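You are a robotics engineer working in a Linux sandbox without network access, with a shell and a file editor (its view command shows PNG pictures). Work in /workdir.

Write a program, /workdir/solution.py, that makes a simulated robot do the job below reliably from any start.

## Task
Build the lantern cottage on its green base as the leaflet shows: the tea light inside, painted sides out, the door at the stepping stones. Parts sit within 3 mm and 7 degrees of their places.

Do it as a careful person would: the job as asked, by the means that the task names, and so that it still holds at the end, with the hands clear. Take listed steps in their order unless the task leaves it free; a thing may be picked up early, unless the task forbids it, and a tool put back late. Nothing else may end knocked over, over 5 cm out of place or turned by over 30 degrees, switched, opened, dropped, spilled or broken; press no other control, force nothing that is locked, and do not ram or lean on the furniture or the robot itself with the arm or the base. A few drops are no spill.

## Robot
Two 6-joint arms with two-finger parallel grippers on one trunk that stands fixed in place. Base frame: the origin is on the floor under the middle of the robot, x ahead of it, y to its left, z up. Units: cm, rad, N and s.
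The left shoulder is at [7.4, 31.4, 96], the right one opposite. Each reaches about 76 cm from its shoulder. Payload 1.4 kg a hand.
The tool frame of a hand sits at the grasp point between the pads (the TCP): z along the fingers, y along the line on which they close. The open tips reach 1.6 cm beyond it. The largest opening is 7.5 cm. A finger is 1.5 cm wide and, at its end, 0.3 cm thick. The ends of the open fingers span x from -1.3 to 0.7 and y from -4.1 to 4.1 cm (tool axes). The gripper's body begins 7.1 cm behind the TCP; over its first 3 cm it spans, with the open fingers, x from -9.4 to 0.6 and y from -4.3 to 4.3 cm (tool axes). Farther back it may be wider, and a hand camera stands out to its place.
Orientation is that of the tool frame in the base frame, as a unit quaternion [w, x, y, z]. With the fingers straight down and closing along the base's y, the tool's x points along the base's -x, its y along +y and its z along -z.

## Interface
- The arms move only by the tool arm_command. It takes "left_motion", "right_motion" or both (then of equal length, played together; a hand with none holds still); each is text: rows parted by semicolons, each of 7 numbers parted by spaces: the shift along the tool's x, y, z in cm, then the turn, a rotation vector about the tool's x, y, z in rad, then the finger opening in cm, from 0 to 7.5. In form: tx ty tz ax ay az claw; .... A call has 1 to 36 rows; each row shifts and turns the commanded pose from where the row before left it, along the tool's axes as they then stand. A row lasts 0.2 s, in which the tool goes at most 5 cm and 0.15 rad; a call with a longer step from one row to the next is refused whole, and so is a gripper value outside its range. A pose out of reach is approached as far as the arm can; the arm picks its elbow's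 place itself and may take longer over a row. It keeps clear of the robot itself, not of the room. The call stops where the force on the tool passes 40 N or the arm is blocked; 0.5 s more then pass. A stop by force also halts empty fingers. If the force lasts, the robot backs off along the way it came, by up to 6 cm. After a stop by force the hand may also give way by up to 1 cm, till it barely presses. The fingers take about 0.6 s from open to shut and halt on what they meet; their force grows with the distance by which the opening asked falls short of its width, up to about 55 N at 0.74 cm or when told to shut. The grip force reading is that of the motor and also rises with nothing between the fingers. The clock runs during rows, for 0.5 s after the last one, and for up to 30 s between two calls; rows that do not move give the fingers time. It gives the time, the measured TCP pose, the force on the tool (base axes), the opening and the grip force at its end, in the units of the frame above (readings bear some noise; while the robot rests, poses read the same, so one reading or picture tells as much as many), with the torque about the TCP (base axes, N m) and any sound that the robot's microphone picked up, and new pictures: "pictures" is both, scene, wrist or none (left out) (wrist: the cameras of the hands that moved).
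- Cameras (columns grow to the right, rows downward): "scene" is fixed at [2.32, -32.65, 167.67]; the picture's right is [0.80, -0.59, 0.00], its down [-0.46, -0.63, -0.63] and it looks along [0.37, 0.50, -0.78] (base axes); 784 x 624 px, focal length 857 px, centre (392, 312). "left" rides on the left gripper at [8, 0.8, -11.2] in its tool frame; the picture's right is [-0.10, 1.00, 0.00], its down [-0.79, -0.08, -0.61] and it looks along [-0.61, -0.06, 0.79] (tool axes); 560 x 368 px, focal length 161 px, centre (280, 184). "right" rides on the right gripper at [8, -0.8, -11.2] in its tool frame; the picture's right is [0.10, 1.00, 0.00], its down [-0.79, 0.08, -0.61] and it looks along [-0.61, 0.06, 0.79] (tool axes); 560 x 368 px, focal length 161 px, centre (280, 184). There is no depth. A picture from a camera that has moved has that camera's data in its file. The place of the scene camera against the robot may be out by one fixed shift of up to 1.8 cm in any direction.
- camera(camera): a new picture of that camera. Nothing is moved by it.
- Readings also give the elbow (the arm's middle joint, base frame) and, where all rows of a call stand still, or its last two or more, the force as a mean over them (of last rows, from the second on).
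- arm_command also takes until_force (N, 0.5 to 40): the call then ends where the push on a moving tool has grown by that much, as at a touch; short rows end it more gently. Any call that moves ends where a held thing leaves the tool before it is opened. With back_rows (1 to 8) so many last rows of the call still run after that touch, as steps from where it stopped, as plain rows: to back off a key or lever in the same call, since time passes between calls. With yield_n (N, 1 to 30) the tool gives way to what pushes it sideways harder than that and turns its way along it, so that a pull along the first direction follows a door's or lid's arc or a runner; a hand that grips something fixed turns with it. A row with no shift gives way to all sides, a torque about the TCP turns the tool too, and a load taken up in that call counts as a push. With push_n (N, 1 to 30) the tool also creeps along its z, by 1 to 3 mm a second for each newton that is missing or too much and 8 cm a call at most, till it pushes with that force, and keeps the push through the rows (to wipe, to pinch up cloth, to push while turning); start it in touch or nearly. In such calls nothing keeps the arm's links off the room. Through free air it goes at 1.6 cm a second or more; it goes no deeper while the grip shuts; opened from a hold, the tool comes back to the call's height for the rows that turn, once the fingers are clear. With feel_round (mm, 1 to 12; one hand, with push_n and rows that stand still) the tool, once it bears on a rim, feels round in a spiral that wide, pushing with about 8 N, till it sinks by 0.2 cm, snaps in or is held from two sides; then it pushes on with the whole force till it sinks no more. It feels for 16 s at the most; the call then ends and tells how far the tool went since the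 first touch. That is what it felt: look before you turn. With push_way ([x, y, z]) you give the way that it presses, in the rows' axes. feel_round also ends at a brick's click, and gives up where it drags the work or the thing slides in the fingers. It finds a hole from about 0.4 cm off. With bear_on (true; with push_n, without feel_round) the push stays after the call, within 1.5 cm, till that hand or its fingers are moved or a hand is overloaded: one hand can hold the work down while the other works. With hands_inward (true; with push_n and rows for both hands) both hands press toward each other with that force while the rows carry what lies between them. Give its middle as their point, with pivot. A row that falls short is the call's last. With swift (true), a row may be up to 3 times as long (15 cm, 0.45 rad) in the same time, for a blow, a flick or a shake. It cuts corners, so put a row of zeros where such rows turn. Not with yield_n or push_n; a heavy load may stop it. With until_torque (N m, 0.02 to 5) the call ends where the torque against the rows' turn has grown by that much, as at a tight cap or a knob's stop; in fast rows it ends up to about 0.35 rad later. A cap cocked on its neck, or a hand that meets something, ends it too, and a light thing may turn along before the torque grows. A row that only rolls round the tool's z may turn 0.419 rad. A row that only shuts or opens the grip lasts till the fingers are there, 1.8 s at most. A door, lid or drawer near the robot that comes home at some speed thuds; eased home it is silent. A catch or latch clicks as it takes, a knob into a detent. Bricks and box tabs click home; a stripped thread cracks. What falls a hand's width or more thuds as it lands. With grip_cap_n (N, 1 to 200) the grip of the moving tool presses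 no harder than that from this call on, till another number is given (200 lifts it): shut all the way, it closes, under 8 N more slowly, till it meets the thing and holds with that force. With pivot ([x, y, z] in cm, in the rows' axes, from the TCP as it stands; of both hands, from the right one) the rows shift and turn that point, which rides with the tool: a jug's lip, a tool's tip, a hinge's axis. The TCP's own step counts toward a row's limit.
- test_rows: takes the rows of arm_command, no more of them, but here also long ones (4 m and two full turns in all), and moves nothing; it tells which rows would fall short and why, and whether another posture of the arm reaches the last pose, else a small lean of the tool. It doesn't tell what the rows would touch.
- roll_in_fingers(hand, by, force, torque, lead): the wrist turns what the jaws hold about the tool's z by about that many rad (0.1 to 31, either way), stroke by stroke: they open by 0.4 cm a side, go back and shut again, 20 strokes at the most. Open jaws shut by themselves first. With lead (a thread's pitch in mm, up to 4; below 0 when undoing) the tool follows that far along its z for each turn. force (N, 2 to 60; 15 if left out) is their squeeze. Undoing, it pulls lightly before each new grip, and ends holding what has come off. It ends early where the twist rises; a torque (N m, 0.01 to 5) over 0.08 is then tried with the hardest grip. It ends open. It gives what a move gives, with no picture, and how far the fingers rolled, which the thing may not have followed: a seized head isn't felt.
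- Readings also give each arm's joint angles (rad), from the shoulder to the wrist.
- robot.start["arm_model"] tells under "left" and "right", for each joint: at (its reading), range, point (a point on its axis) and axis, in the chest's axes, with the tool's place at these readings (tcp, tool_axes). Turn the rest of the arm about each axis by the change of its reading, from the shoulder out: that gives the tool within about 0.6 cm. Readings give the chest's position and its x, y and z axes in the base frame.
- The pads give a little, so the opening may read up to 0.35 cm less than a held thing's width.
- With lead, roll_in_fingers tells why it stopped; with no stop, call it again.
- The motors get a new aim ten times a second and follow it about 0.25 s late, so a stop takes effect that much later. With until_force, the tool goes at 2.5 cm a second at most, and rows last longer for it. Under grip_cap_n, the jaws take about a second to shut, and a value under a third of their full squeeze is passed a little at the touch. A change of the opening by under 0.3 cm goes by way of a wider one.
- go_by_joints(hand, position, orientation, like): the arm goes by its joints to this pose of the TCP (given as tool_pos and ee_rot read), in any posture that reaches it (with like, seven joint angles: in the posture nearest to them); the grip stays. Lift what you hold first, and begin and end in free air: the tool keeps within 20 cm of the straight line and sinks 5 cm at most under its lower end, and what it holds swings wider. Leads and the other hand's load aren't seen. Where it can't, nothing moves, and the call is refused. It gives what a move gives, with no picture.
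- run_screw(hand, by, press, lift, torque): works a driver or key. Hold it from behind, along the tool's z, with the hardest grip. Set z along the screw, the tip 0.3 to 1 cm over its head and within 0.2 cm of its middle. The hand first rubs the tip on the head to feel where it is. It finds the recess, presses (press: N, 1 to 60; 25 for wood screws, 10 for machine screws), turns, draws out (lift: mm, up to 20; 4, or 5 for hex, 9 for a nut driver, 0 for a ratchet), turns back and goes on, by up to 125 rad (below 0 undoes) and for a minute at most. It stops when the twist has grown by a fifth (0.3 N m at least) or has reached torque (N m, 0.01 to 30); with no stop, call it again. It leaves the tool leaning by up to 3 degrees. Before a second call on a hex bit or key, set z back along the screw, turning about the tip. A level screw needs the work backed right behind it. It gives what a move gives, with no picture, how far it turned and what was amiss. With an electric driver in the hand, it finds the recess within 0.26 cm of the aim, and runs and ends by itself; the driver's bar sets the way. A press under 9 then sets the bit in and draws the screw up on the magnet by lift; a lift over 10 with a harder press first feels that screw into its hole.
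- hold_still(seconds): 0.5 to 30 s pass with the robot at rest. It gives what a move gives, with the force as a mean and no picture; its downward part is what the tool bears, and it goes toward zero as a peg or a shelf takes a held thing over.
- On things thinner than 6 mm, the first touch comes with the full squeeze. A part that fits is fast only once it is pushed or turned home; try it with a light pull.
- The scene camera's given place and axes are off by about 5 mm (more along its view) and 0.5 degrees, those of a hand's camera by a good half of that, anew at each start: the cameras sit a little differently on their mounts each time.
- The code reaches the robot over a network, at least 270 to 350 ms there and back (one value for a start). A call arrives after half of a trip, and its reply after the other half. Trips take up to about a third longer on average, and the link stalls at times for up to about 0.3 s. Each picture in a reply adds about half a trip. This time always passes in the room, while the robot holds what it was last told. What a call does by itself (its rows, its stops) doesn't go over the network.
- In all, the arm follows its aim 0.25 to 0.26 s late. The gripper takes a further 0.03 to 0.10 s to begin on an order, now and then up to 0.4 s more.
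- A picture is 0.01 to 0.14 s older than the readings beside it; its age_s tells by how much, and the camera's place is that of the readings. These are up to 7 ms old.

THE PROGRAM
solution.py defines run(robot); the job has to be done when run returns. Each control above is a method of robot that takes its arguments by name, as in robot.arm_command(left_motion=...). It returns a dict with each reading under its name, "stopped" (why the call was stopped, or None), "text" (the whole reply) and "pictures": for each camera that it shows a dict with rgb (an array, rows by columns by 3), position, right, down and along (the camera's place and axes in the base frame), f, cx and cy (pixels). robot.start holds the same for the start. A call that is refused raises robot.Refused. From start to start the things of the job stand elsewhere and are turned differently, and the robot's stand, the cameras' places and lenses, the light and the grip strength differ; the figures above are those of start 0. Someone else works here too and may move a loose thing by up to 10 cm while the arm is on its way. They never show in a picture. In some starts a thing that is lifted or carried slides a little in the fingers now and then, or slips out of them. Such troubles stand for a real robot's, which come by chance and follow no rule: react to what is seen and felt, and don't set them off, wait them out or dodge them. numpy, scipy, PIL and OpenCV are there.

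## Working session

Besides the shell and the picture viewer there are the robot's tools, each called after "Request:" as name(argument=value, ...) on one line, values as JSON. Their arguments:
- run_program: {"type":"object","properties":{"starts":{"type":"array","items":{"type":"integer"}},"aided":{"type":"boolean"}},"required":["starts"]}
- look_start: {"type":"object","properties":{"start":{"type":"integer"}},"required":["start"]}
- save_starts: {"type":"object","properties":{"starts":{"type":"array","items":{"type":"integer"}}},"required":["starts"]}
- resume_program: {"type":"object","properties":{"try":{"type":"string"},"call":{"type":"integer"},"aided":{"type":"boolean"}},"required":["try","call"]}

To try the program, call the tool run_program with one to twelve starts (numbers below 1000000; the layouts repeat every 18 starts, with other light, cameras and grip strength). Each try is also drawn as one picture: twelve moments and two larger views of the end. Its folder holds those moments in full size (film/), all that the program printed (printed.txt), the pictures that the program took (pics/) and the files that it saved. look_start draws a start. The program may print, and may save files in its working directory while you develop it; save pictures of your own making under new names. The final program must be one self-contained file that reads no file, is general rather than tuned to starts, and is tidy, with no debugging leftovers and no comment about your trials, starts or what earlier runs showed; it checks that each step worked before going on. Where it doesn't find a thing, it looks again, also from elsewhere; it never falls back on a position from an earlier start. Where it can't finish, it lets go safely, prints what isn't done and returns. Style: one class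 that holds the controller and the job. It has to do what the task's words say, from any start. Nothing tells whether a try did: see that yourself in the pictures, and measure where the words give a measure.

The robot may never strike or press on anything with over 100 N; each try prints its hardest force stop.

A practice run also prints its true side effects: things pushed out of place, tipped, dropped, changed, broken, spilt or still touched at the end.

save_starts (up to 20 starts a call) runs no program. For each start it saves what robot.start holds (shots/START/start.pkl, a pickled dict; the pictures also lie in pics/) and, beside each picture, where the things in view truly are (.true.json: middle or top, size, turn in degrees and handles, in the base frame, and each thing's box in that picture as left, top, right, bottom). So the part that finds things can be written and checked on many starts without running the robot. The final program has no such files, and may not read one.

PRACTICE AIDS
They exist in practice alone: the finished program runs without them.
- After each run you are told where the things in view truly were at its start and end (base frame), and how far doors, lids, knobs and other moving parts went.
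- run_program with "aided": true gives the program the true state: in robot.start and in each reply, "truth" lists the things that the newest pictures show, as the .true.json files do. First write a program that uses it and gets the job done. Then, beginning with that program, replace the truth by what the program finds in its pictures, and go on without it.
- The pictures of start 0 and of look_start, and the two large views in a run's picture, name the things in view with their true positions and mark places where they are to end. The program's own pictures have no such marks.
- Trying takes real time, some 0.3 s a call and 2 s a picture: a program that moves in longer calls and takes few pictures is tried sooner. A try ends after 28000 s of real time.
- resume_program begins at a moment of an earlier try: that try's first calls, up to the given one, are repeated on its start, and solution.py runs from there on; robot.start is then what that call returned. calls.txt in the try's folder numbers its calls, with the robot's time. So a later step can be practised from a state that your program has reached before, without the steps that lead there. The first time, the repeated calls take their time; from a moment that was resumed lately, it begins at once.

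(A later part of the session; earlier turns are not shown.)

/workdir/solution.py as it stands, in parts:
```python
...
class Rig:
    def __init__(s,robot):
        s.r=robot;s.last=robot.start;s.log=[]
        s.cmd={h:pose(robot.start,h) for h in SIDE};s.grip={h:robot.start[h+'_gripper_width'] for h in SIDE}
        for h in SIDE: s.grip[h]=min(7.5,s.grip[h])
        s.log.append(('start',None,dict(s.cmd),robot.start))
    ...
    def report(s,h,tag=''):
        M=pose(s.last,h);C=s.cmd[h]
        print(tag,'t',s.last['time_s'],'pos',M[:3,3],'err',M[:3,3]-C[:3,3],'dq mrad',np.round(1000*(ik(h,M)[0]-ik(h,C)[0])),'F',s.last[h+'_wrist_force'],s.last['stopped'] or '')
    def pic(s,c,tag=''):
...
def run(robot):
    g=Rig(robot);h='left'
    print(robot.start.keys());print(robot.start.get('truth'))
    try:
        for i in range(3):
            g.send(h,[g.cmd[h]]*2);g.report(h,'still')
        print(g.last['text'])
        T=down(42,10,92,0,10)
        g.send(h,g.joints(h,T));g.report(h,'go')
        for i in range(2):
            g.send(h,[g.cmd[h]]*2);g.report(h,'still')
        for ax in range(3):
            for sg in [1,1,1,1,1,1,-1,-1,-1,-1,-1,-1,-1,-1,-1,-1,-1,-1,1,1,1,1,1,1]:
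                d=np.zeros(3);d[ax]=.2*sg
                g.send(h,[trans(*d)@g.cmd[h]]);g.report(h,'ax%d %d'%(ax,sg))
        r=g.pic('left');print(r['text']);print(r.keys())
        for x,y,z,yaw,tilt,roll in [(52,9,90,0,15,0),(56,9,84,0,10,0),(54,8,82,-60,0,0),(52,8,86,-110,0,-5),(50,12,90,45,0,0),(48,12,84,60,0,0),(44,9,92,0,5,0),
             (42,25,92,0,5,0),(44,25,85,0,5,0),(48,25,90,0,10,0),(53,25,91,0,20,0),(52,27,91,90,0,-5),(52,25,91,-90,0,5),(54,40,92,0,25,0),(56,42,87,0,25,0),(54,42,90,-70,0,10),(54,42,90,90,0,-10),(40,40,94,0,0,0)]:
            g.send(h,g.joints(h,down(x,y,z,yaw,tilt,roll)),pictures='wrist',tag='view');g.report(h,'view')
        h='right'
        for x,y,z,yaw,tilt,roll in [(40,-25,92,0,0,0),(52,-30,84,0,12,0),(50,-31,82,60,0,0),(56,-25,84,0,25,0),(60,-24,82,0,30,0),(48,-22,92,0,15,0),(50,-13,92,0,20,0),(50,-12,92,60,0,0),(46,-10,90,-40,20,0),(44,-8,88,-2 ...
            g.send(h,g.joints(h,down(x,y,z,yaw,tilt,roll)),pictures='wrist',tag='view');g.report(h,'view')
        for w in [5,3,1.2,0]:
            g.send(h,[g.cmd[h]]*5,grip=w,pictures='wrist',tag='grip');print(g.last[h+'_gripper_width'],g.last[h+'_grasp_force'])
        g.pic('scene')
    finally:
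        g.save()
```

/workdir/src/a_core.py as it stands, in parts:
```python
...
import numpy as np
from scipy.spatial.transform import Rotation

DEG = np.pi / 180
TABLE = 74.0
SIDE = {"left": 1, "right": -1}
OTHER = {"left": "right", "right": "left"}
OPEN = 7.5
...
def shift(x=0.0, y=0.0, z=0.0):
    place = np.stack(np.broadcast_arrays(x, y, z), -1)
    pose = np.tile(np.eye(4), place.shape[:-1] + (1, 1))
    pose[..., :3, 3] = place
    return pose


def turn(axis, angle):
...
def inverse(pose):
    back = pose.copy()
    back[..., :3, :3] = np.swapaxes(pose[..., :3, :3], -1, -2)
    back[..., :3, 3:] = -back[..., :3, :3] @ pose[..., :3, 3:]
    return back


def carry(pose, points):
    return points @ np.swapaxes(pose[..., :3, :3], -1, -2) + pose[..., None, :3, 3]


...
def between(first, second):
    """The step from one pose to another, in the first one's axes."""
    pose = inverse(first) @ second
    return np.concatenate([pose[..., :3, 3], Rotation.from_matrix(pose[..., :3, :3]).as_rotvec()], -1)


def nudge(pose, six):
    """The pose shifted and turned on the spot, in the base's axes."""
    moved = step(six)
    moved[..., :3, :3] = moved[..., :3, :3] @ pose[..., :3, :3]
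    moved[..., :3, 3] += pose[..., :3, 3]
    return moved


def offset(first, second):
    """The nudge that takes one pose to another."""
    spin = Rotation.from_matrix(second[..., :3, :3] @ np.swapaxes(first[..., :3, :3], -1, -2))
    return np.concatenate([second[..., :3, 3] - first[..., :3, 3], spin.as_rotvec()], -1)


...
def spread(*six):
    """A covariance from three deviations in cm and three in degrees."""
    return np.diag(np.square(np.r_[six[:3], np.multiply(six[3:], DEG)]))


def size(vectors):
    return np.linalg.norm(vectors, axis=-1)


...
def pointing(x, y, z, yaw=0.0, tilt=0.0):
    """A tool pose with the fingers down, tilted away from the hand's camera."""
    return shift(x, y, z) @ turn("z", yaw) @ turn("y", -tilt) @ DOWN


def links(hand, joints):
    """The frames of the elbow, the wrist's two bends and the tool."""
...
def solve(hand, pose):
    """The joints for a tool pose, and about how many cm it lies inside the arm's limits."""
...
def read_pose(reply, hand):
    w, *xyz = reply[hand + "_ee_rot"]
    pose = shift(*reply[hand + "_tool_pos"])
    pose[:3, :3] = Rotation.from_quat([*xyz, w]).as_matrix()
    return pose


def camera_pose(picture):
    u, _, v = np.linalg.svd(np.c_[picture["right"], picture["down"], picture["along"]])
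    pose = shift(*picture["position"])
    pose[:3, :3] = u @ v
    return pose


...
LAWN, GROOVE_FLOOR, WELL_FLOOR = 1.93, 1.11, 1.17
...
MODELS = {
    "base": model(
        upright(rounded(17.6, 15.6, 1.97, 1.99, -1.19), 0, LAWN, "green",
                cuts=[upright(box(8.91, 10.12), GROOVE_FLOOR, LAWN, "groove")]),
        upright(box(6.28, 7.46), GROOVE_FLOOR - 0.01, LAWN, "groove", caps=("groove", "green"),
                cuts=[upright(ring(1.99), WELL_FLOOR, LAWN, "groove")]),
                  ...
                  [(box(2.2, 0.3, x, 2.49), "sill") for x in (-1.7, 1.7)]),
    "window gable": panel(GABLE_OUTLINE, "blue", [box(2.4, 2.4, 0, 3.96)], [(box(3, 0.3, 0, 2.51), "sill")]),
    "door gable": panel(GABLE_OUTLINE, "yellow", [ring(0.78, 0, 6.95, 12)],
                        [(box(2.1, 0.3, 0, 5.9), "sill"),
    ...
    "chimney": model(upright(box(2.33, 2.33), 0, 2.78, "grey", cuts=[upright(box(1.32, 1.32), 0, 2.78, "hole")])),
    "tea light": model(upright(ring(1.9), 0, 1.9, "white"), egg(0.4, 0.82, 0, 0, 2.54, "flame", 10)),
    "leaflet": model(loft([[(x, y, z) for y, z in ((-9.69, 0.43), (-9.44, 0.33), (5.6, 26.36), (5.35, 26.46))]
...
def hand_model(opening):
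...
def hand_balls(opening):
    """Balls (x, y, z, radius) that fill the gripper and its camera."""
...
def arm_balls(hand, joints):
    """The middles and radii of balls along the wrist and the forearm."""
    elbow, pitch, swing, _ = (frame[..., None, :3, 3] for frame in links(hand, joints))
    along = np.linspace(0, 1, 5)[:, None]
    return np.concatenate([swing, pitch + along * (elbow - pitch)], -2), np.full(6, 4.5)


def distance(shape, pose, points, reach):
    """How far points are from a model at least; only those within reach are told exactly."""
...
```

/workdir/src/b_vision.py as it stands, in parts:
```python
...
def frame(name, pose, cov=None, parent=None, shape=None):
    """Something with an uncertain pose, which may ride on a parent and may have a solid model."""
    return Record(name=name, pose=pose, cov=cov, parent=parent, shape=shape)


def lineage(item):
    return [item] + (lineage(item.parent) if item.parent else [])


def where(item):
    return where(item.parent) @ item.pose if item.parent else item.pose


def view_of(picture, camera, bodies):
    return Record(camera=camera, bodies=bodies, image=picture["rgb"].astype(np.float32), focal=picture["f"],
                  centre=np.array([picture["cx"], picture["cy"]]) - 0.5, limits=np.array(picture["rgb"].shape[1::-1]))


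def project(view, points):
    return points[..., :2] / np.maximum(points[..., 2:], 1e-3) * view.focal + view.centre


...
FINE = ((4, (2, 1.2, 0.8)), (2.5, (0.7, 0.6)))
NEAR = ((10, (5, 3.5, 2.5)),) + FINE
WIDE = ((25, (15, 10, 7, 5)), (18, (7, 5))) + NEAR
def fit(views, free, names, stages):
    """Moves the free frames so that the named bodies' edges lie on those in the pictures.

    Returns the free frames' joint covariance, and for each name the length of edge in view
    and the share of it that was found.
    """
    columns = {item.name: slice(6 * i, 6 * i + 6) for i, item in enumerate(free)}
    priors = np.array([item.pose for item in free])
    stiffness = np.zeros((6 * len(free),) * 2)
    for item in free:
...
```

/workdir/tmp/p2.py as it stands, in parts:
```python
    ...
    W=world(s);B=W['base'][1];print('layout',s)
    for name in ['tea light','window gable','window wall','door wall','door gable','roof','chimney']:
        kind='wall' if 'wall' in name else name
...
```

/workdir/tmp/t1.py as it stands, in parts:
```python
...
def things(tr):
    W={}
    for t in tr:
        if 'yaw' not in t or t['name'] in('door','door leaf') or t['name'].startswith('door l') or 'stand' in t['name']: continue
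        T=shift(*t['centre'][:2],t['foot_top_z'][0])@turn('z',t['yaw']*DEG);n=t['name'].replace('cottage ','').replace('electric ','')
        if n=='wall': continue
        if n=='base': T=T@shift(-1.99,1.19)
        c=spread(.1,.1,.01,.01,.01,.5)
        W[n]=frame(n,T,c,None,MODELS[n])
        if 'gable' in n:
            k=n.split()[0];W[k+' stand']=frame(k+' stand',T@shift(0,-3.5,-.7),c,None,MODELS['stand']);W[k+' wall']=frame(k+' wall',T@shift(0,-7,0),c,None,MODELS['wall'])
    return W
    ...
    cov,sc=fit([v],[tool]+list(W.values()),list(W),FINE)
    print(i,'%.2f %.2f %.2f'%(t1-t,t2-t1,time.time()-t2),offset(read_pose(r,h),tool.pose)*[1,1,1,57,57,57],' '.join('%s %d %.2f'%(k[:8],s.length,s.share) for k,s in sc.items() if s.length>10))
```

```bash
cd /workdir && cat > src/c_job.py <<'E'


# ---------------------------------------------------------------- how a hand differs from its reading

def error_kernel(hand, first, second):
    """Covariance between the hand's errors at two stacks of read poses."""
    def causes(poses):
        _, pitch, swing, _ = links(hand, solve(hand, poses)[0])
        effect = np.zeros((len(poses), 6, 13))
        effect[:, :3, :3], effect[:, :3, 3:6] = 0.4 * np.eye(3), 0.2 * poses[:, :3, :3]
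        effect[:, 5, 6], effect[:, 3:, 7], effect[:, 3:, 8] = 2 * DEG, 3 * DEG * pitch[:, :3, 1], 3 * DEG * swing[:, :3, 0]
        effect[:, 3:, 9:12] = poses[:, :3, :3] * np.array([1, 1, 3]) * DEG
        return effect.reshape(-1, 13)

    apart = (size(first[:, None, :3, 3] - second[:, :3, 3]) / 20)**2
    apart += (3 - np.einsum("aij,bij->ab", first[:, :3, :3], second[:, :3, :3])) / 1.2**2
    return (causes(first) @ causes(second).T + np.kron(np.exp(-apart / 2), spread(0.25, 0.25, 0.25, 0.7, 0.7, 0.7))
            + np.kron(np.exp(-apart * 15), spread(0.06, 0.06, 0.06, 0.2, 0.2, 0.2)))


def ease(count):
    """Shares of a way, one for each row, that start and end gently."""
    share = np.arange(1, count + 1) / count
    return share - np.sin(2 * np.pi * share) / (4 * np.pi)


# ---------------------------------------------------------------- the parts

def grasp_list(spots, yaws, tilts):
    """Tool poses on a part, with a cost for holding it off centre or steeply."""
    x, y, z, yaw, tilt = np.array([(*spot, yaw, tilt) for spot in spots for yaw in yaws for tilt in tilts], float).T
    return Record(poses=pointing(x, y, z, yaw * DEG, tilt * DEG), costs=((tilt - 15) / 30)**2 + (np.hypot(x, y) / 1.5)**2)


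def gives(leans, twists=(0,)):
    """Small turns that a part can make where it stands, with their costs."""
    lean, twist = np.array(list(product(leans, twists)), float).T
    return Record(poses=turn("z", twist * DEG) @ turn("x", lean * DEG), costs=(lean / 6)**2 + (twist / 15)**2)


TILTS = range(-40, 71, 10)
GABLE = Record(width=1.2, opening=4.5, gives=gives((0, -5, 5, -10, 10, -14, 14)), leans=(0, -3, 3, -6, 6),
               grasps=grasp_list([(0, 0, 8.3), (0, 0, 7.2), (-1.5, 0, 6.9), (1.5, 0, 6.9)], (0, 180), TILTS))
KINDS = {
    "tea light": Record(width=3.8, opening=7, gives=gives((0,)), leans=(0,),
                        grasps=grasp_list([(0, 0, 2.4), (0, 0, 2.7)], range(0, 360, 20), range(0, 51, 10))),
    "window gable": GABLE,
    "door gable": GABLE,
    "wall": Record(width=1.2, opening=4.5, gives=GABLE.gives, leans=GABLE.leans,
                   grasps=grasp_list([(x, 0, 4.9) for x in (-1.2, 0, 1.2)], (0, 180), TILTS)),
    "roof": Record(width=1.34, opening=4.5, gives=gives((0,)), leans=(0,),
                   grasps=grasp_list([(0, y, 7.95) for y in (-1.5, 0, 1.5)], (90, 270), TILTS)),
    "chimney": Record(width=2.33, opening=5.5, gives=gives((0,), (0, -12, 12, -24, 24)), leans=(0,),
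                      grasps=grasp_list([(0, 0, 2.0), (0, 0, 2.4)], range(0, 360, 90), range(-20, 61, 10))),
}
PARK = {hand: pointing(24, 42 * side, 98, 0.3 * side) for hand, side in SIDE.items()}


class Setback(Exception):
    """A step did not work out."""


class CottageBuilder:
    """Moves the arms, keeps track of the things and builds the cottage."""

    def __init__(self, robot):
        self.robot = robot
        self.reply = robot.start
        self.random = np.random.default_rng(0)
        self.things = {}
        self.command = {hand: read_pose(self.reply, hand) for hand in SIDE}
        self.opening = dict.fromkeys(SIDE, OPEN)
        self.errors = {hand: [] for hand in SIDE}
        self.tools = {hand: frame(hand, self.command[hand], shape=hand_model(OPEN)) for hand in SIDE}
        self.cameras = {"scene": frame("scene", camera_pose(self.reply["pictures"]["scene"]), spread(1.2, 1.2, 1.2, 0.6, 0.6, 0.6))}
        for hand, tool in self.tools.items():
            mount = inverse(tool.pose) @ camera_pose(self.reply["pictures"][hand])
            self.cameras[hand] = frame(hand + " camera", mount, spread(0.3, 0.3, 0.3, 0.3, 0.3, 0.3), tool)

    # ------------------------------------------------------------ where the hands truly are

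    def expected_error(self, hand, readings):
        """The nudges from read poses to the true ones, and the covariance of the first."""
        own = error_kernel(hand, readings[:1], readings[:1])
        if not self.errors[hand]:
            return np.zeros((len(readings), 6)), own
        known, errors = map(np.array, zip(*self.errors[hand][-40:]))
        age = np.arange(len(known))[::-1]
        noise = np.kron(np.diag(np.minimum(1 + 3 * age**2, 40)), spread(0.015, 0.015, 0.015, 0.05, 0.05, 0.05))
        cross = error_kernel(hand, known, readings)
        gain = np.linalg.solve(error_kernel(hand, known, known) + noise, cross).T
        return (gain @ errors.ravel()).reshape(-1, 6), own - gain[:6] @ cross[:, :6]

    def readings_for(self, hand, poses):
        readings = poses
        for _ in range(3):
            readings = nudge(poses, -self.expected_error(hand, readings)[0])
        return readings

    def take(self, reply):
        """Notes a reply, and where it says the hands are."""
        self.reply = reply
        for hand, tool in self.tools.items():
            reading = read_pose(reply, hand)
            error, cov = self.expected_error(hand, reading[None])
            tool.pose = nudge(reading, error[0])
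            axes = np.kron(np.eye(2), tool.pose[:3, :3])
            tool.cov = axes.T @ cov @ axes + spread(0.15, 0.15, 0.15, 0.5, 0.5, 0.5)
            tool.shape = hand_model(reply[hand + "_gripper_width"])

    def load(self, hand):
        return next((item for item in self.things.values() if item.parent is self.tools[hand]), None)

    # ------------------------------------------------------------ room to move

    def room(self, hand, poses, opening, load=None, without=()):
        """The least gap between the arm, with its load, and everything else."""
        balls = hand_balls(opening)
        if load:
            balls = np.r_[balls, np.pad(carry(load.pose, load.shape.outline), ((0, 0), (0, 1)))]
        middles, radii = arm_balls(hand, solve(hand, poses)[0])
        points = np.concatenate([carry(poses, balls[:, :3]), middles], -2)
        leftmost = max([44.0] + [where(item)[1, 3] for item in self.things.values()])
        gap = np.minimum(points[..., 2] - TABLE, leftmost + 13 - points[..., 1])
        for item in self.things.values():
            if item.name not in without and not any(link is self.tools[hand] for link in lineage(item)):
                gap = np.minimum(gap, distance(item.shape, where(item), points, 8))
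        return (gap - np.r_[balls[:, 3], radii]).min(-1)

    def route(self, hand, goal):
        """Joint angles of the corners of a short and roomy way to a pose."""
        ends = np.array([self.tools[hand].pose, goal])
        opening, load = self.opening[hand], self.load(hand)
        least = min(0.6 * self.room(hand, ends, opening, load).min(), 1.2)
        joints = solve(hand, ends)[0]
        share = np.clip(self.random.uniform(-0.6, 1.6, (500, 1)), 0, 1)
        drift = self.random.normal(0, 1, (500, 6)) * (5, 5, 4, 0.1, 0.1, 0.15) + (-4, 0, 5, 0, 0, 0)
        vias = nudge(links(hand, joints[0] + share * (joints[1] - joints[0]))[3], drift * self.random.uniform(0.2, 1.8, (500, 1)))
        vias = vias[solve(hand, vias)[1] > 2.5]
        vias = vias[self.room(hand, vias, opening, load) > 2][:70]
        joints = np.r_[joints, solve(hand, vias)[0]]
        lengths = size((joints[:, None] - joints) * (45, 35, 35, 22, 18, 10))
        costs, tested = lengths + 3, set()
        while True:
            total, before = dijkstra(costs, indices=1, return_predecessors=True)
            if not total[0] < 1e5:
                raise Setback(f"no free way for the {hand} hand")
            way = [0]
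            while way[-1] != 1:
                way.append(before[way[-1]])
            fresh = {(min(leg), max(leg)) for leg in zip(way, way[1:])} - tested
            if not fresh:
                return joints[way]
            tested |= fresh
            for a, b in fresh:
                poses = links(hand, np.linspace(joints[a], joints[b], int(lengths[a, b]) + 3))[3]
                room = self.room(hand, poses, opening, load)
                costs[a, b] = costs[b, a] = costs[a, b] + (np.maximum(3.5 - room, 0)**3).sum() + 1e5 * (room.min() < least)

    # ------------------------------------------------------------ moving

    def play(self, hand, commands, **options):
        """Sends commanded poses as rows; tells whether all of them ran."""
        for first in range(0, len(commands), 36):
            chunk = np.concatenate([[self.command[hand]], commands[first:first + 36]])
            rows = "; ".join(" ".join(f"{value:.5f}" for value in (*row, self.opening[hand]))
                             for row in between(chunk[:-1], chunk[1:]))
            self.take(self.robot.arm_command(**{hand + "_motion": rows}, **options))
            self.command[hand] = chunk[-1]
            if self.reply["stopped"]:
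                self.command[hand] = read_pose(self.reply, hand)
                return False
        return True

    def travel(self, hand, goal, opening=None):
        """Goes to a pose by a free way."""
        if opening is not None:
            self.opening[hand] = opening
        corners = self.route(hand, goal)
        commands = []
        for a, b in zip(corners, corners[1:]):
            steps = links(hand, np.linspace(a, b, 21))[3]
            steps = between(steps[:-1], steps[1:])
            count = int(20 * max(size(steps[:, :3]).max() / 2.6, size(steps[:, 3:]).max() / 0.085)) + 2
            commands += list(self.readings_for(hand, links(hand, a + ease(count)[:, None] * (b - a))[3]))
        if not self.play(hand, commands):
            raise Setback(f"the {hand} arm was stopped on its way")

    def glide(self, hand, goals, pace=0.6, trim=True, **options):
        """Goes straight through poses. With trim, the arm's present lag behind its command is made up for."""
        lag = offset(read_pose(self.reply, hand), self.command[hand]) * trim
        last, commands = self.command[hand], []
        for command in nudge(self.readings_for(hand, np.reshape(goals, (-1, 4, 4))), np.tile(lag, (np.size(goals) // 16, 1))):
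            way = offset(last, command)
            count = int(max(size(way[:3]) / pace, size(way[3:]) / (0.08 * pace))) + 1
            commands += [nudge(last, way * (i + 1) / count) for i in range(count)]
            last = command
        return self.play(hand, commands, **options)

    def set_fingers(self, hand, opening, rows=1, **options):
        self.opening[hand] = opening
        self.play(hand, [self.command[hand]] * rows, **options)
        return self.reply[hand + "_gripper_width"]

    # ------------------------------------------------------------ looking

    def view(self, camera):
        picture = self.robot.camera(camera=camera)["pictures"][camera]
        return view_of(picture, self.cameras[camera], list(self.tools.values()) + list(self.things.values()))

    def calibrate(self, hand, view):
        """Finds how the hand's camera sits on its mount, from the outline of the fingers."""
        camera = self.cameras[hand]
        camera.cov = fit([view], [camera], [hand], NEAR)[0][camera.name]

    def look(self, hand):
        """Corrects the hand's pose and those of the things by a picture; tells how well each was seen."""
        tool, view, load = self.tools[hand], self.view(hand), self.load(hand)
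        guess = tool.pose
        standing = [name for name, item in self.things.items() if item is not load]
        doubt = np.trace(tool.cov[3:, 3:]) > (2.5 * DEG)**2
        fit([view], [tool], standing, WIDE if doubt else NEAR)
        covs, seen = fit([view], [tool] + list(self.things.values()), list(self.things), FINE)
        self.errors[hand].append((read_pose(self.reply, hand), offset(read_pose(self.reply, hand), tool.pose)))
        self.last = Record(view=view, covs=covs, seen=seen, guess=guess)
        return seen

    # ------------------------------------------------------------ choosing a grasp

    def strain(self, hand, poses, opening, without):
        """What it costs to work at these poses, for reach and for room."""
        slack = np.minimum.reduce([solve(hand, pose)[1] for pose in (poses, shift(z=2.5) @ poses, poses @ shift(z=-4))])
        cost = 0.15 * np.maximum(6.5 - slack, 0)**2 + 30 * (slack < 2)
        worth = cost < 50
        room = self.room(hand, poses[worth], opening, without=without)
        cost[worth] += 4 * np.maximum(1.2 - room, 0)**2 + 100 * (room < 0.1)
        return cost

    def plan(self, part, goals):
        """The cheapest hand and grasp that take a part to one of the goals."""
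        kind, plans = KINDS[part.kind], []
        grasps = kind.grasps.poses[:, None]
        leans = np.tile(kind.leans, len(goals))
        ends = np.repeat(goals, len(kind.leans), 0) @ turn("x", leans * DEG)
        for hand in SIDE:
            take = self.strain(hand, where(part) @ kind.gives.poses @ grasps, kind.opening, [part.name]) + kind.gives.costs
            put = self.strain(hand, ends @ grasps, kind.width + 1.5, [part.name]) + (leans / 3)**2
            costs = take.min(1) + put.min(1) + kind.grasps.costs
            best = costs.argmin()
            end = put[best].argmin()
            plans.append(Record(cost=costs[best], hand=hand, grasp=kind.grasps.poses[best], give=kind.gives.poses[take[best].argmin()],
                                goal=end // len(kind.leans), lean=leans[end] * DEG))
        return min(plans, key=lambda plan: plan.cost)
E
sed -i 's/^from scipy.spatial.transform import Rotation/from scipy.sparse.csgraph import dijkstra\nfrom scipy.spatial.transform import Rotation/' src/a_core.py
cat > src/x_dev.py <<'E'


# ================================================================ development harness
import pickle, time, os
np.set_printoptions(precision=2, suppress=True, linewidth=220)
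UNITS = np.array([1, 1, 1, 1 / DEG, 1 / DEG, 1 / DEG])


def true_things(tr):
    W = {}
    for t in tr:
        n = t['name'].replace('cottage ', '').replace('electric ', '').replace('slotted ', '')
        if n not in MODELS: continue
        T = shift(*t['centre'][:2], t['foot_top_z'][0]) @ turn('z', t['yaw'] * DEG)
        if n == 'base': T = T @ shift(-1.99, 1.19)
        W.setdefault(n, []).append(T)
    return W


class Tap:
    def __init__(s, robot):
        s.r = robot; s.start = robot.start; s.Refused = robot.Refused; s.log = [('start', {}, robot.start)]; s.truth = robot.start.get('truth')
    def __getattr__(s, name):
        def call(**kw):
            r = getattr(s.r, name)(**kw); s.log.append((name, kw, r))
            if r.get('truth'): s.truth = r['truth']
            return r
        return call


def seed_things(b, tr):
    W = true_things(tr); c = spread(.2, .2, .01, .01, .01, 1)
    def add(name, kind, T, parent=None, cov=c):
        b.things[name] = frame(name, T, cov, parent, MODELS[kind]); b.things[name].kind = kind; return b.things[name]
    for n in ('base', 'roof', 'chimney', 'tea light', 'leaflet'):
        if n in W: add(n, n, W[n][0])
    for k in ('window', 'door'):
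        st = add(k + ' stand', 'stand', W[k + ' gable'][0] @ shift(0, -3.5, -.7))
        add(k + ' gable', k + ' gable', shift(0, 3.5, .7), st, spread(.1, .05, .01, .3, .01, .3))
        add(k + ' wall', 'wall', shift(0, -3.5, .7), st, spread(.2, .05, .01, .3, .01, .3))


def draw(view, k=2):
    a = cv2.resize(view.image.astype(np.uint8), None, fx=k, fy=k, interpolation=cv2.INTER_CUBIC)
    m = getattr(view, 'marks', None)
    if m is None: return a[:, :, ::-1]
    C = inverse(where(view.camera)); P = np.array([where(b) for b in view.bodies])[m.body]
    U = project(view, carry(C, carry(P, m.point[:, None])[:, 0]))
    for u, h in zip(U, m.hit / m.weight):
        cv2.circle(a, tuple(np.round(((u + .5) * k - .5) * 16).astype(int).tolist()), 12, (0, 255, 255) if h > .5 else (255, 0, 0), -1, cv2.LINE_AA, 4)
    return a[:, :, ::-1]
E
cat > src/e2.py <<'E'


class Dev(CottageBuilder):
    n = 0
    def look(s, hand, tag=''):
        seen = super().look(hand); L = s.last; s.n += 1; ld = s.load(hand)
        print('  look', s.n, tag, 'call', len(s.robot.log) - 1, 't', s.reply['time_s'], 'surprise', offset(L.guess, s.tools[hand].pose) * UNITS, 'err', s.errors[hand][-1][1] * UNITS,
              ' '.join('%s %d %.2f' % (k, v.length, v.share) for k, v in seen.items() if v.length > 10 and (v.share < .7 or (ld and k == ld.name))))
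        cv2.imwrite('look%03d.jpg' % s.n, draw(L.view))
        return seen
    def rep(s, hand, tag):
        r = s.reply
        print('  ', tag, 't', r['time_s'], 'lag', offset(read_pose(r, hand), s.command[hand]) * UNITS, 'F', r[hand + '_wrist_force'], 'M', r[hand + '_moment'], 'w', r[hand + '_gripper_width'], r[hand + '_grasp_force'], r['stopped'] or '', r.get('sound', ''))
    def tr(s, kind):
        print('   TRUTH', [(t['name'], t['centre'], t.get('yaw'), t.get('tilt'), t.get('foot_top_z')) for t in s.robot.truth if kind in t['name'] or 'base' in t['name']])
    def job(s, name, goals, parent, back):
        part = s.things[name]; kind = KINDS[part.kind]; t = time.time(); base = s.things[parent]
        p = s.plan(part, where(base) @ goals); h = p.hand; tool = s.tools[h]
        print(name, 'plan', h, '%.1f' % p.cost, 'goal', p.goal, 'lean', p.lean / DEG, 'give', between(np.eye(4), p.give) * UNITS, 'grasp', p.grasp[:3, 3], p.grasp[:3, 2], '%.1fs' % (time.time() - t))
        if size(s.tools[OTHER[h]].pose[:3, 3] - PARK[OTHER[h]][:3, 3]) > 8: s.travel(OTHER[h], PARK[OTHER[h]])
        at = lambda: where(part) @ p.give @ p.grasp
        s.travel(h, at() @ shift(z=-4), kind.opening); s.rep(h, 'approach')
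        seen = s.look(h); s.tr(part.kind)
        if seen[name].share < .5:
            print('MOVED'); part.pose = true_things(s.robot.truth)[part.kind][0]; part.parent = None
            return s.job(name, goals, parent, back)
        s.glide(h, at() @ shift(z=-.5), trim=False); s.rep(h, 'near'); s.look(h)
        s.glide(h, at()); s.rep(h, 'at'); s.look(h); print('   off', between(at(), tool.pose) * UNITS)
        before = inverse(tool.pose) @ where(part) @ p.give
        s.set_fingers(h, 0); s.rep(h, 'shut')
        part.parent = tool; part.pose = before; part.cov = spread(.15, .15, .15, 2, 1, 2)
        s.look(h, 'shut'); print('   in hand change', between(before, part.pose) * UNITS, 'sd', np.sqrt(np.diag(s.last.covs[name])) * UNITS)
        s.glide(h, shift(z=2.5) @ tool.pose); s.rep(h, 'lift')
        s.look(h, 'lift'); print('   in hand change', between(before, part.pose) * UNITS, 'nominal', between(inverse(p.grasp), part.pose) * UNITS); s.tr(part.kind)
        goal = goals[p.goal]
        aim = lambda d: where(base) @ d @ goal @ turn('x', p.lean) @ inverse(part.pose)
        rel = lambda: print('   rel', between(goal, inverse(where(base)) @ where(part)) * UNITS, 'in hand', between(before, part.pose) * UNITS)
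        s.travel(h, aim(shift(*back))); s.rep(h, 'hover'); s.look(h, 'hover'); rel(); s.tr(part.kind)
        pickle.dump(len(s.robot.log), open('hover_%s.pkl' % name, 'wb'))
        for z in (1.6, 1.3, 1.1):
            s.glide(h, aim(shift(z=z + (.5 if name == 'chimney' else 0))), trim=z < 1.5); s.rep(h, 'z%.1f' % z); s.look(h); rel()
        s.glide(h, aim(shift(z=-.2)), pace=.25); s.rep(h, 'down'); s.look(h, 'down'); rel(); s.tr(part.kind)
        if (inverse(where(base)) @ where(part))[2, 3] - goal[2, 3] > .3:
            a = np.linspace(0, 6 * np.pi, 30); r = np.linspace(.15, .45, 30)
            s.play(h, list(shift(r * np.cos(a), r * np.sin(a)) @ s.command[h]) + [s.command[h]]); s.rep(h, 'spiral'); s.look(h, 'spiral'); rel(); s.tr(part.kind)
        s.glide(h, tool.pose, trim=False); s.rep(h, 'relax')
        pose = inverse(where(base)) @ where(part)
        s.set_fingers(h, kind.width + 1.5); s.rep(h, 'open')
        part.parent = base; part.pose = pose; part.cov = spread(.1, .1, .2, 2, 1, 1)
        s.glide(h, tool.pose @ shift(z=-4), trim=False); s.look(h, 'left'); print('   placed', between(goal, part.pose) * UNITS); s.tr(part.kind)
        part.cov = spread(.03, .03, .03, .3, .3, .3)


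def run(robot):
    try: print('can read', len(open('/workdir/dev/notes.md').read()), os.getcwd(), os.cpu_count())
    except Exception as e: print(e)
    print('wall', time.time())
    tap = Tap(robot); b = Dev(tap)
    try:
        b.take(tap.start)
        for h in SIDE: b.calibrate(h, view_of(tap.start['pictures'][h], b.cameras[h], [b.tools[h]]))
        seed_things(b, tap.truth)
        for h, sd in SIDE.items():
            b.travel(h, pointing(36, 24 * sd, 97, -.3 * sd, .4)); b.rep(h, 'survey'); b.calibrate(h, b.view(h)); b.look(h)
        if 'leaflet' not in b.things:
            W = true_things(tap.truth)
            if 'leaflet' in W: b.things['leaflet'] = frame('leaflet', W['leaflet'][0], spread(.3, .3, .01, .01, .01, 1), None, MODELS['leaflet'])
        b.job('tea light', shift(z=WELL_FLOOR) @ turn('z', np.arange(18) * 20 * DEG), 'base', (0, 0, 3))
        b.job('window gable', (shift(0, 4.39, 1.11) @ turn('z', np.pi))[None], 'base', (0, 0, 3))
        sides = shift(np.array([-3.8, 3.8]), 0, 1.11) @ turn('z', np.array([-1, 1]) * np.pi / 2)
        b.job('window wall', sides, 'base', (0, -1.5, 3))
        b.job('door wall', sides[[int(b.things['window wall'].pose[0, 3] < 0)]], 'base', (0, -1.5, 3))
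        b.job('door gable', shift(0, -4.39, 1.11)[None], 'base', (0, -1.5, 3))
        b.job('roof', shift(z=5.68)[None], 'base', (0, 0, 3.5))
        b.job('chimney', shift(0, 3.59, 7.79) @ turn('z', np.arange(4) * np.pi / 2), 'roof', (0, 0, 3.2))
    finally:
        print('wall', time.time())
        pickle.dump(tap.log, open('log.pkl', 'wb'))
E
cat > build.sh <<'E'
#!/bin/bash
cd /workdir; cat src/a_core.py src/b_vision.py src/c_job.py ${1:+src/x_dev.py src/$1.py} > solution.py
E
chmod +x build.sh; ./build.sh e2; python -c "import solution"
```

```text
(no output)
```

Request:
run_program(starts=[7,10], aided=true)

```text
start 7: the program crashed; ended at 166 s after 93 calls; force stops 0; side effects: lc left is still touched; picture: runs/006_start7/film.png
truly, at the start (base frame, cm): cottage base middle [49.2, 4.1, 76.1], turned 91.0 degrees; door gable middle [51.7, 23.2, 80.0], turned -89.0 degrees; cottage wall middle [44.7, 23.1, 77.7], turned -89.0 degrees; window gable middle [54.8, -16.4, 80.0], turned -100.0 degrees; cottage wall middle [47.9, -15.2, 77.7], turned -100.0 degrees; cottage roof middle [37.2, 39.8, 78.5], turned 138.0 degrees; chimney middle [48.9, -30.6, 75.4], turned -91.0 degrees; electric tea light middle [34.4, -9.9, 75.8], turned -36.0 degrees; slotted stand middle [51.3, -15.8, 74.8], turned -100.0 degrees; slotted stand middle [48.2, 23.1, 74.8], turned -89.0 degrees; leaflet middle [71.4, -5.5, 87.3], turned -84.0 degrees
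truly, at the end (base frame, cm): cottage base middle [49.2, 4.1, 76.1], turned 91.0 degrees; door gable middle [51.7, 23.2, 80.0], turned -89.0 degrees; cottage wall middle [44.4, 23.0, 79.5], turned -89.0 degrees; window gable middle [43.6, 2.0, 80.5], turned -89.0 degrees; cottage wall middle [48.0, 5.8, 78.2], turned -180.0 degrees; cottage roof middle [37.2, 39.8, 78.5], turned 138.0 degrees; chimney middle [48.9, -30.6, 75.4], turned -91.0 degrees; electric tea light middle [48.0, 2.1, 77.0], turned -50.0 degrees; slotted stand middle [48.2, 23.1, 74.8], turned -89.0 degrees; leaflet middle [71.4, -5.5, 87.3], turned -84.0 degrees; slotted stand middle [51.0, -15.7, 74.8], turned -100.0 degrees
truly, parts that move: door lever turns from 0 (shut) to 40 (open) degrees: -0 at the start, -0 to -0 on the way, -0 at the end
F [-0.2, -0.3, 0.2] M [0.03, 0.01, -0.01] w 4.45 0.0  
  look 38  call 87 t 157.7 surprise [ 0.03 -0.06  0.03  0.12  0.15 -0.08] err [ 0.25 -0.13  0.1   0.9  -4.28 -3.8 ] base 58 0.69 leaflet 86 0.49 window gable 11 0.49 window wall 27 0.57 door wall 71 0.70
   at t 159.8 lag [-0.11 -0.11 -0.14  0.03  0.37 -0.07] F [0.4, -0.1, 0.2] M [0.02, 0.04, -0.02] w 4.45 0.1  
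  look 39  call 89 t 159.8 surprise [ 0.04  0.    0.    0.18  0.2  -0.18] err [ 0.29 -0.14  0.11  1.07 -4.07 -4.  ] base 57 0.68 leaflet 81 0.49 window gable 10 0.48 window wall 21 0.65
   off [ 0.01 -0.03  0.09  0.26  0.18 -0.07]
   shut t 162.1 lag [-0.15 -0.1  -0.11 -0.04  0.43 -0.17] F [-0.6, -0.6, 0.2] M [0.01, -0.03, 0.01] w 1.14 57.8  
  look 40 shut call 91 t 162.1 surprise [-0.   -0.02 -0.    0.11 -0.2   0.01] err [ 0.28 -0.15  0.11  1.17 -4.29 -3.96] base 66 0.56 leaflet 87 0.52 door wall 44 0.74
   in hand change [-0.07 -0.12  0.05 -1.46  0.05 -0.77] sd [0.06 0.06 0.05 0.51 0.32 0.72]
   lift t 164.9 lag [ 0.21 -0.11  0.53  0.08 -0.65 -0.29] F [0.0, 0.1, -0.9] M [-0.01, -0.02, -0.01] w 1.14 58.4  
  look 41 lift call 93 t 164.9 surprise [-0.01 -0.03 -0.1   0.16 -0.15 -0.09] err [ 0.26 -0.16  0.01  1.14 -4.42 -4.02] base 82 0.58 leaflet 99 0.53 window gable 11 0.62 window wall 11 0.47 door wall 63 0.85
   in hand change [-0.11 -0.14  0.08 -1.81  0.18 -1.06] nominal [-0.12 -0.09  0.17 -1.54  0.01 -1.04]
   TRUTH [('cottage base', [49.2, 4.1, 76.1], 91.0, 0, [74.0, 78.3]), ('cottage wall', [44.4, 23.0, 79.5], -89.0, 1, [76.5, 82.6]), ('cottage wall', [48.0, 5.8, 78.2], -180.0, 0, [75.2, 81.3])]
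wall 1798051670.0509186
Traceback (most recent call last):
  File "solution.py", line 923, in run
    b.job('door wall', sides[[int(b.things['window wall'].pose[0, 3] < 0)]], 'base', (0, -1.5, 3))
    ~~~~~^^^^^^^^^^^^^^^^^^^^^^^^^^^^^^^^^^^^^^^^^^^^^^^^^^^^^^^^^^^^^^^^^^^^^^^^^^^^^^^^^^^^^^^^^
  File "solution.py", line 889, in job
    s.travel(h, aim(shift(*back))); s.rep(h, 'hover'); s.look(h, 'hover'); rel(); s.tr(part.kind)
    ~~~~~~~~^^^^^^^^^^^^^^^^^^^^^^
  File "solution.py", line 726, in travel
    corners = self.route(hand, goal)
  File "solution.py", line 694, in route
    raise Setback(f"no free way for the {hand} hand")
<run_path>.Setback: no free way for the left hand

start 10: the program ran to its end; ended at 333 s after 187 calls; force stops 0; side effects: lc chimney broken; picture: runs/006_start10/film.png
truly, at the start (base frame, cm): cottage base middle [45.4, 2.5, 76.1], turned 100.0 degrees; door gable middle [55.3, 21.4, 80.0], turned -83.0 degrees; cottage wall middle [48.3, 20.6, 77.7], turned -83.0 degrees; window gable middle [53.7, -20.4, 80.0], turned -84.0 degrees; cottage wall middle [46.7, -21.1, 77.7], turned -84.0 degrees; cottage roof middle [41.9, 37.8, 78.5], turned -62.0 degrees; chimney middle [57.5, -10.0, 75.4], turned 174.0 degrees; electric tea light middle [37.2, -19.4, 75.8], turned 150.0 degrees; slotted stand middle [51.8, 21.0, 74.8], turned -83.0 degrees; slotted stand middle [50.2, -20.7, 74.8], turned -84.0 degrees
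truly, at the end (base frame, cm): cottage base middle [45.4, 2.5, 76.1], turned 100.0 degrees; door gable middle [48.9, 1.0, 80.5], turned 100.0 degrees; cottage wall middle [43.9, 4.0, 78.2], turned -170.0 degrees; window gable middle [39.1, -0.7, 80.5], turned -80.0 degrees; cottage wall middle [45.3, -4.0, 78.3], turned 10.0 degrees; cottage roof middle [38.4, -0.9, 84.4], turned 129.0 degrees; chimney middle [859.8, 509.3, -6001.2], turned 117.0 degrees; electric tea light middle [44.5, 0.4, 77.0], turned -140.0 degrees; slotted stand middle [49.9, -20.8, 74.8], turned -84.0 degrees; slotted stand middle [51.7, 21.0, 74.8], turned -83.0 degrees; leaflet middle [73.7, -0.9, 87.3], turned -94.0 degrees; door middle [-20.0, 57.2, 99.9], turned to 0.0 degrees (shut 0.0, open 100.0)
truly, parts that move: door lever turns from 0 (shut) to 40 (open) degrees: -0 at the start, -0 to -0 on the way, -0 at the end; door turns from 0 (shut) to 100 (open) degrees: 0 at the start, 0 to 0 on the way, 0 at the end
0.0, 0, [74.0, 78.3]), ('chimney', [37.9, -1.2, 101.0], -140.0, 8, [99.4, 102.6])]
   z1.6 t 320.2 lag [-0.01  0.12 -0.23  0.13 -0.18 -0.33] F [0.7, 0.8, 0.9] M [-0.04, 0.02, 0.02] w 2.23 51.4  
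  look 78  call 177 t 320.2 surprise [ 0.15 -0.14 -0.07  0.09  0.22  0.19] err [ 0.4  -0.19 -0.08 -1.08 -0.55  1.16] base 110 0.32 roof 407 0.08 chimney 40 0.76 window gable 72 0.03 window wall 10 0.05
   rel [ 0.05  0.35  2.26  0.02 -0.29  0.76] in hand [-0.   -0.06  0.05 -0.1   0.39 -0.54]
   z1.3 t 322.0 lag [ 0.02  0.15  0.05  0.17 -0.71 -0.11] F [1.1, 0.9, -0.1] M [0.04, 0.01, 0.01] w 2.23 50.9  
  look 79  call 179 t 322.0 surprise [ 0.08 -0.2  -0.09  0.24  0.08  0.25] err [ 0.49 -0.41 -0.18 -0.82 -0.46  1.41] base 121 0.30 roof 401 0.09 chimney 46 0.75 window gable 82 0.03 window wall 10 0.09
   rel [ 0.08  0.2   1.4  -0.38 -0.22  0.27] in hand [-0.01 -0.05  0.05 -0.01  0.49 -0.54]
   z1.1 t 323.7 lag [ 0.05  0.15  0.2   0.19 -0.57 -0.17] F [-1.1, -2.6, -1.5] M [0.02, -0.02, 0.02] w 2.23 50.6  
  look 80  call 181 t 323.7 surprise [ 0.05 -0.17 -0.01  0.3  -0.16  0.04] err [ 0.52 -0.54 -0.17 -0.57 -0.64  1.39] base 115 0.31 roof 409 0.10 chimney 47 0.74 window gable 86 0.02 window wall 12 0.11
   rel [ 0.06  0.14  1.43 -0.23  0.53  0.24] in hand [ 0.   -0.06  0.06 -0.29  0.58 -0.6 ]
   down t 326.6 lag [ 0.05  0.06 -0.12 -0.05 -0.13 -0.3 ] F [0.0, 0.5, 0.3] M [-0.01, 0.01, -0.02] w 2.23 51.0  
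  look 81 down call 183 t 326.6 surprise [ 0.08 -0.03  0.11  0.1   0.33  0.19] err [ 0.6  -0.57 -0.08 -0.48 -0.29  1.6 ] base 127 0.28 roof 396 0.11 chimney 47 0.76 window gable 101 0.01 window wall 11 0.12 door wall 12 0.02
   rel [-0.05  0.04  0.24 -0.31  0.26  0.25] in hand [ 0.01 -0.05  0.06 -0.25  0.56 -0.68]
   TRUTH [('cottage base', [45.4, 2.5, 76.1], 100.0, 0, [74.0, 78.3]), ('chimney', [37.2, -0.7, 97.5], -142.0, 9, [95.9, 99.1])]
   relax t 328.6 lag [-0.03  0.13  0.    0.15 -0.05  0.2 ] F [2.0, 1.5, 0.6] M [-0.01, 0.02, 0.02] w 2.23 50.9  
   open t 329.9 lag [ 0.03  0.07  0.1   0.07 -0.05  0.03] F [0.3, 1.2, 0.2] M [-0.01, 0.01, 0.0] w 3.82 0.1  
  look 82 left call 187 t 332.1 surprise [-0.01 -0.02 -0.03  0.14 -0.09  0.17] err [ 0.46 -0.42 -0.14 -0.58 -0.66  1.49] base 129 0.32 roof 328 0.12 chimney 66 0.09 window gable 86 0.02 window wall 11 0.22
   placed [ 0.02  0.24  0.18 -1.53  0.13 -0.05]
   TRUTH [('cottage base', [45.4, 2.5, 76.1], 100.0, 0, [74.0, 78.3]), ('chimney', [859.8, 509.3, -6001.2], 117.0, 148, [-6003.3, -5999.2])]
wall 1798051966.128326
```

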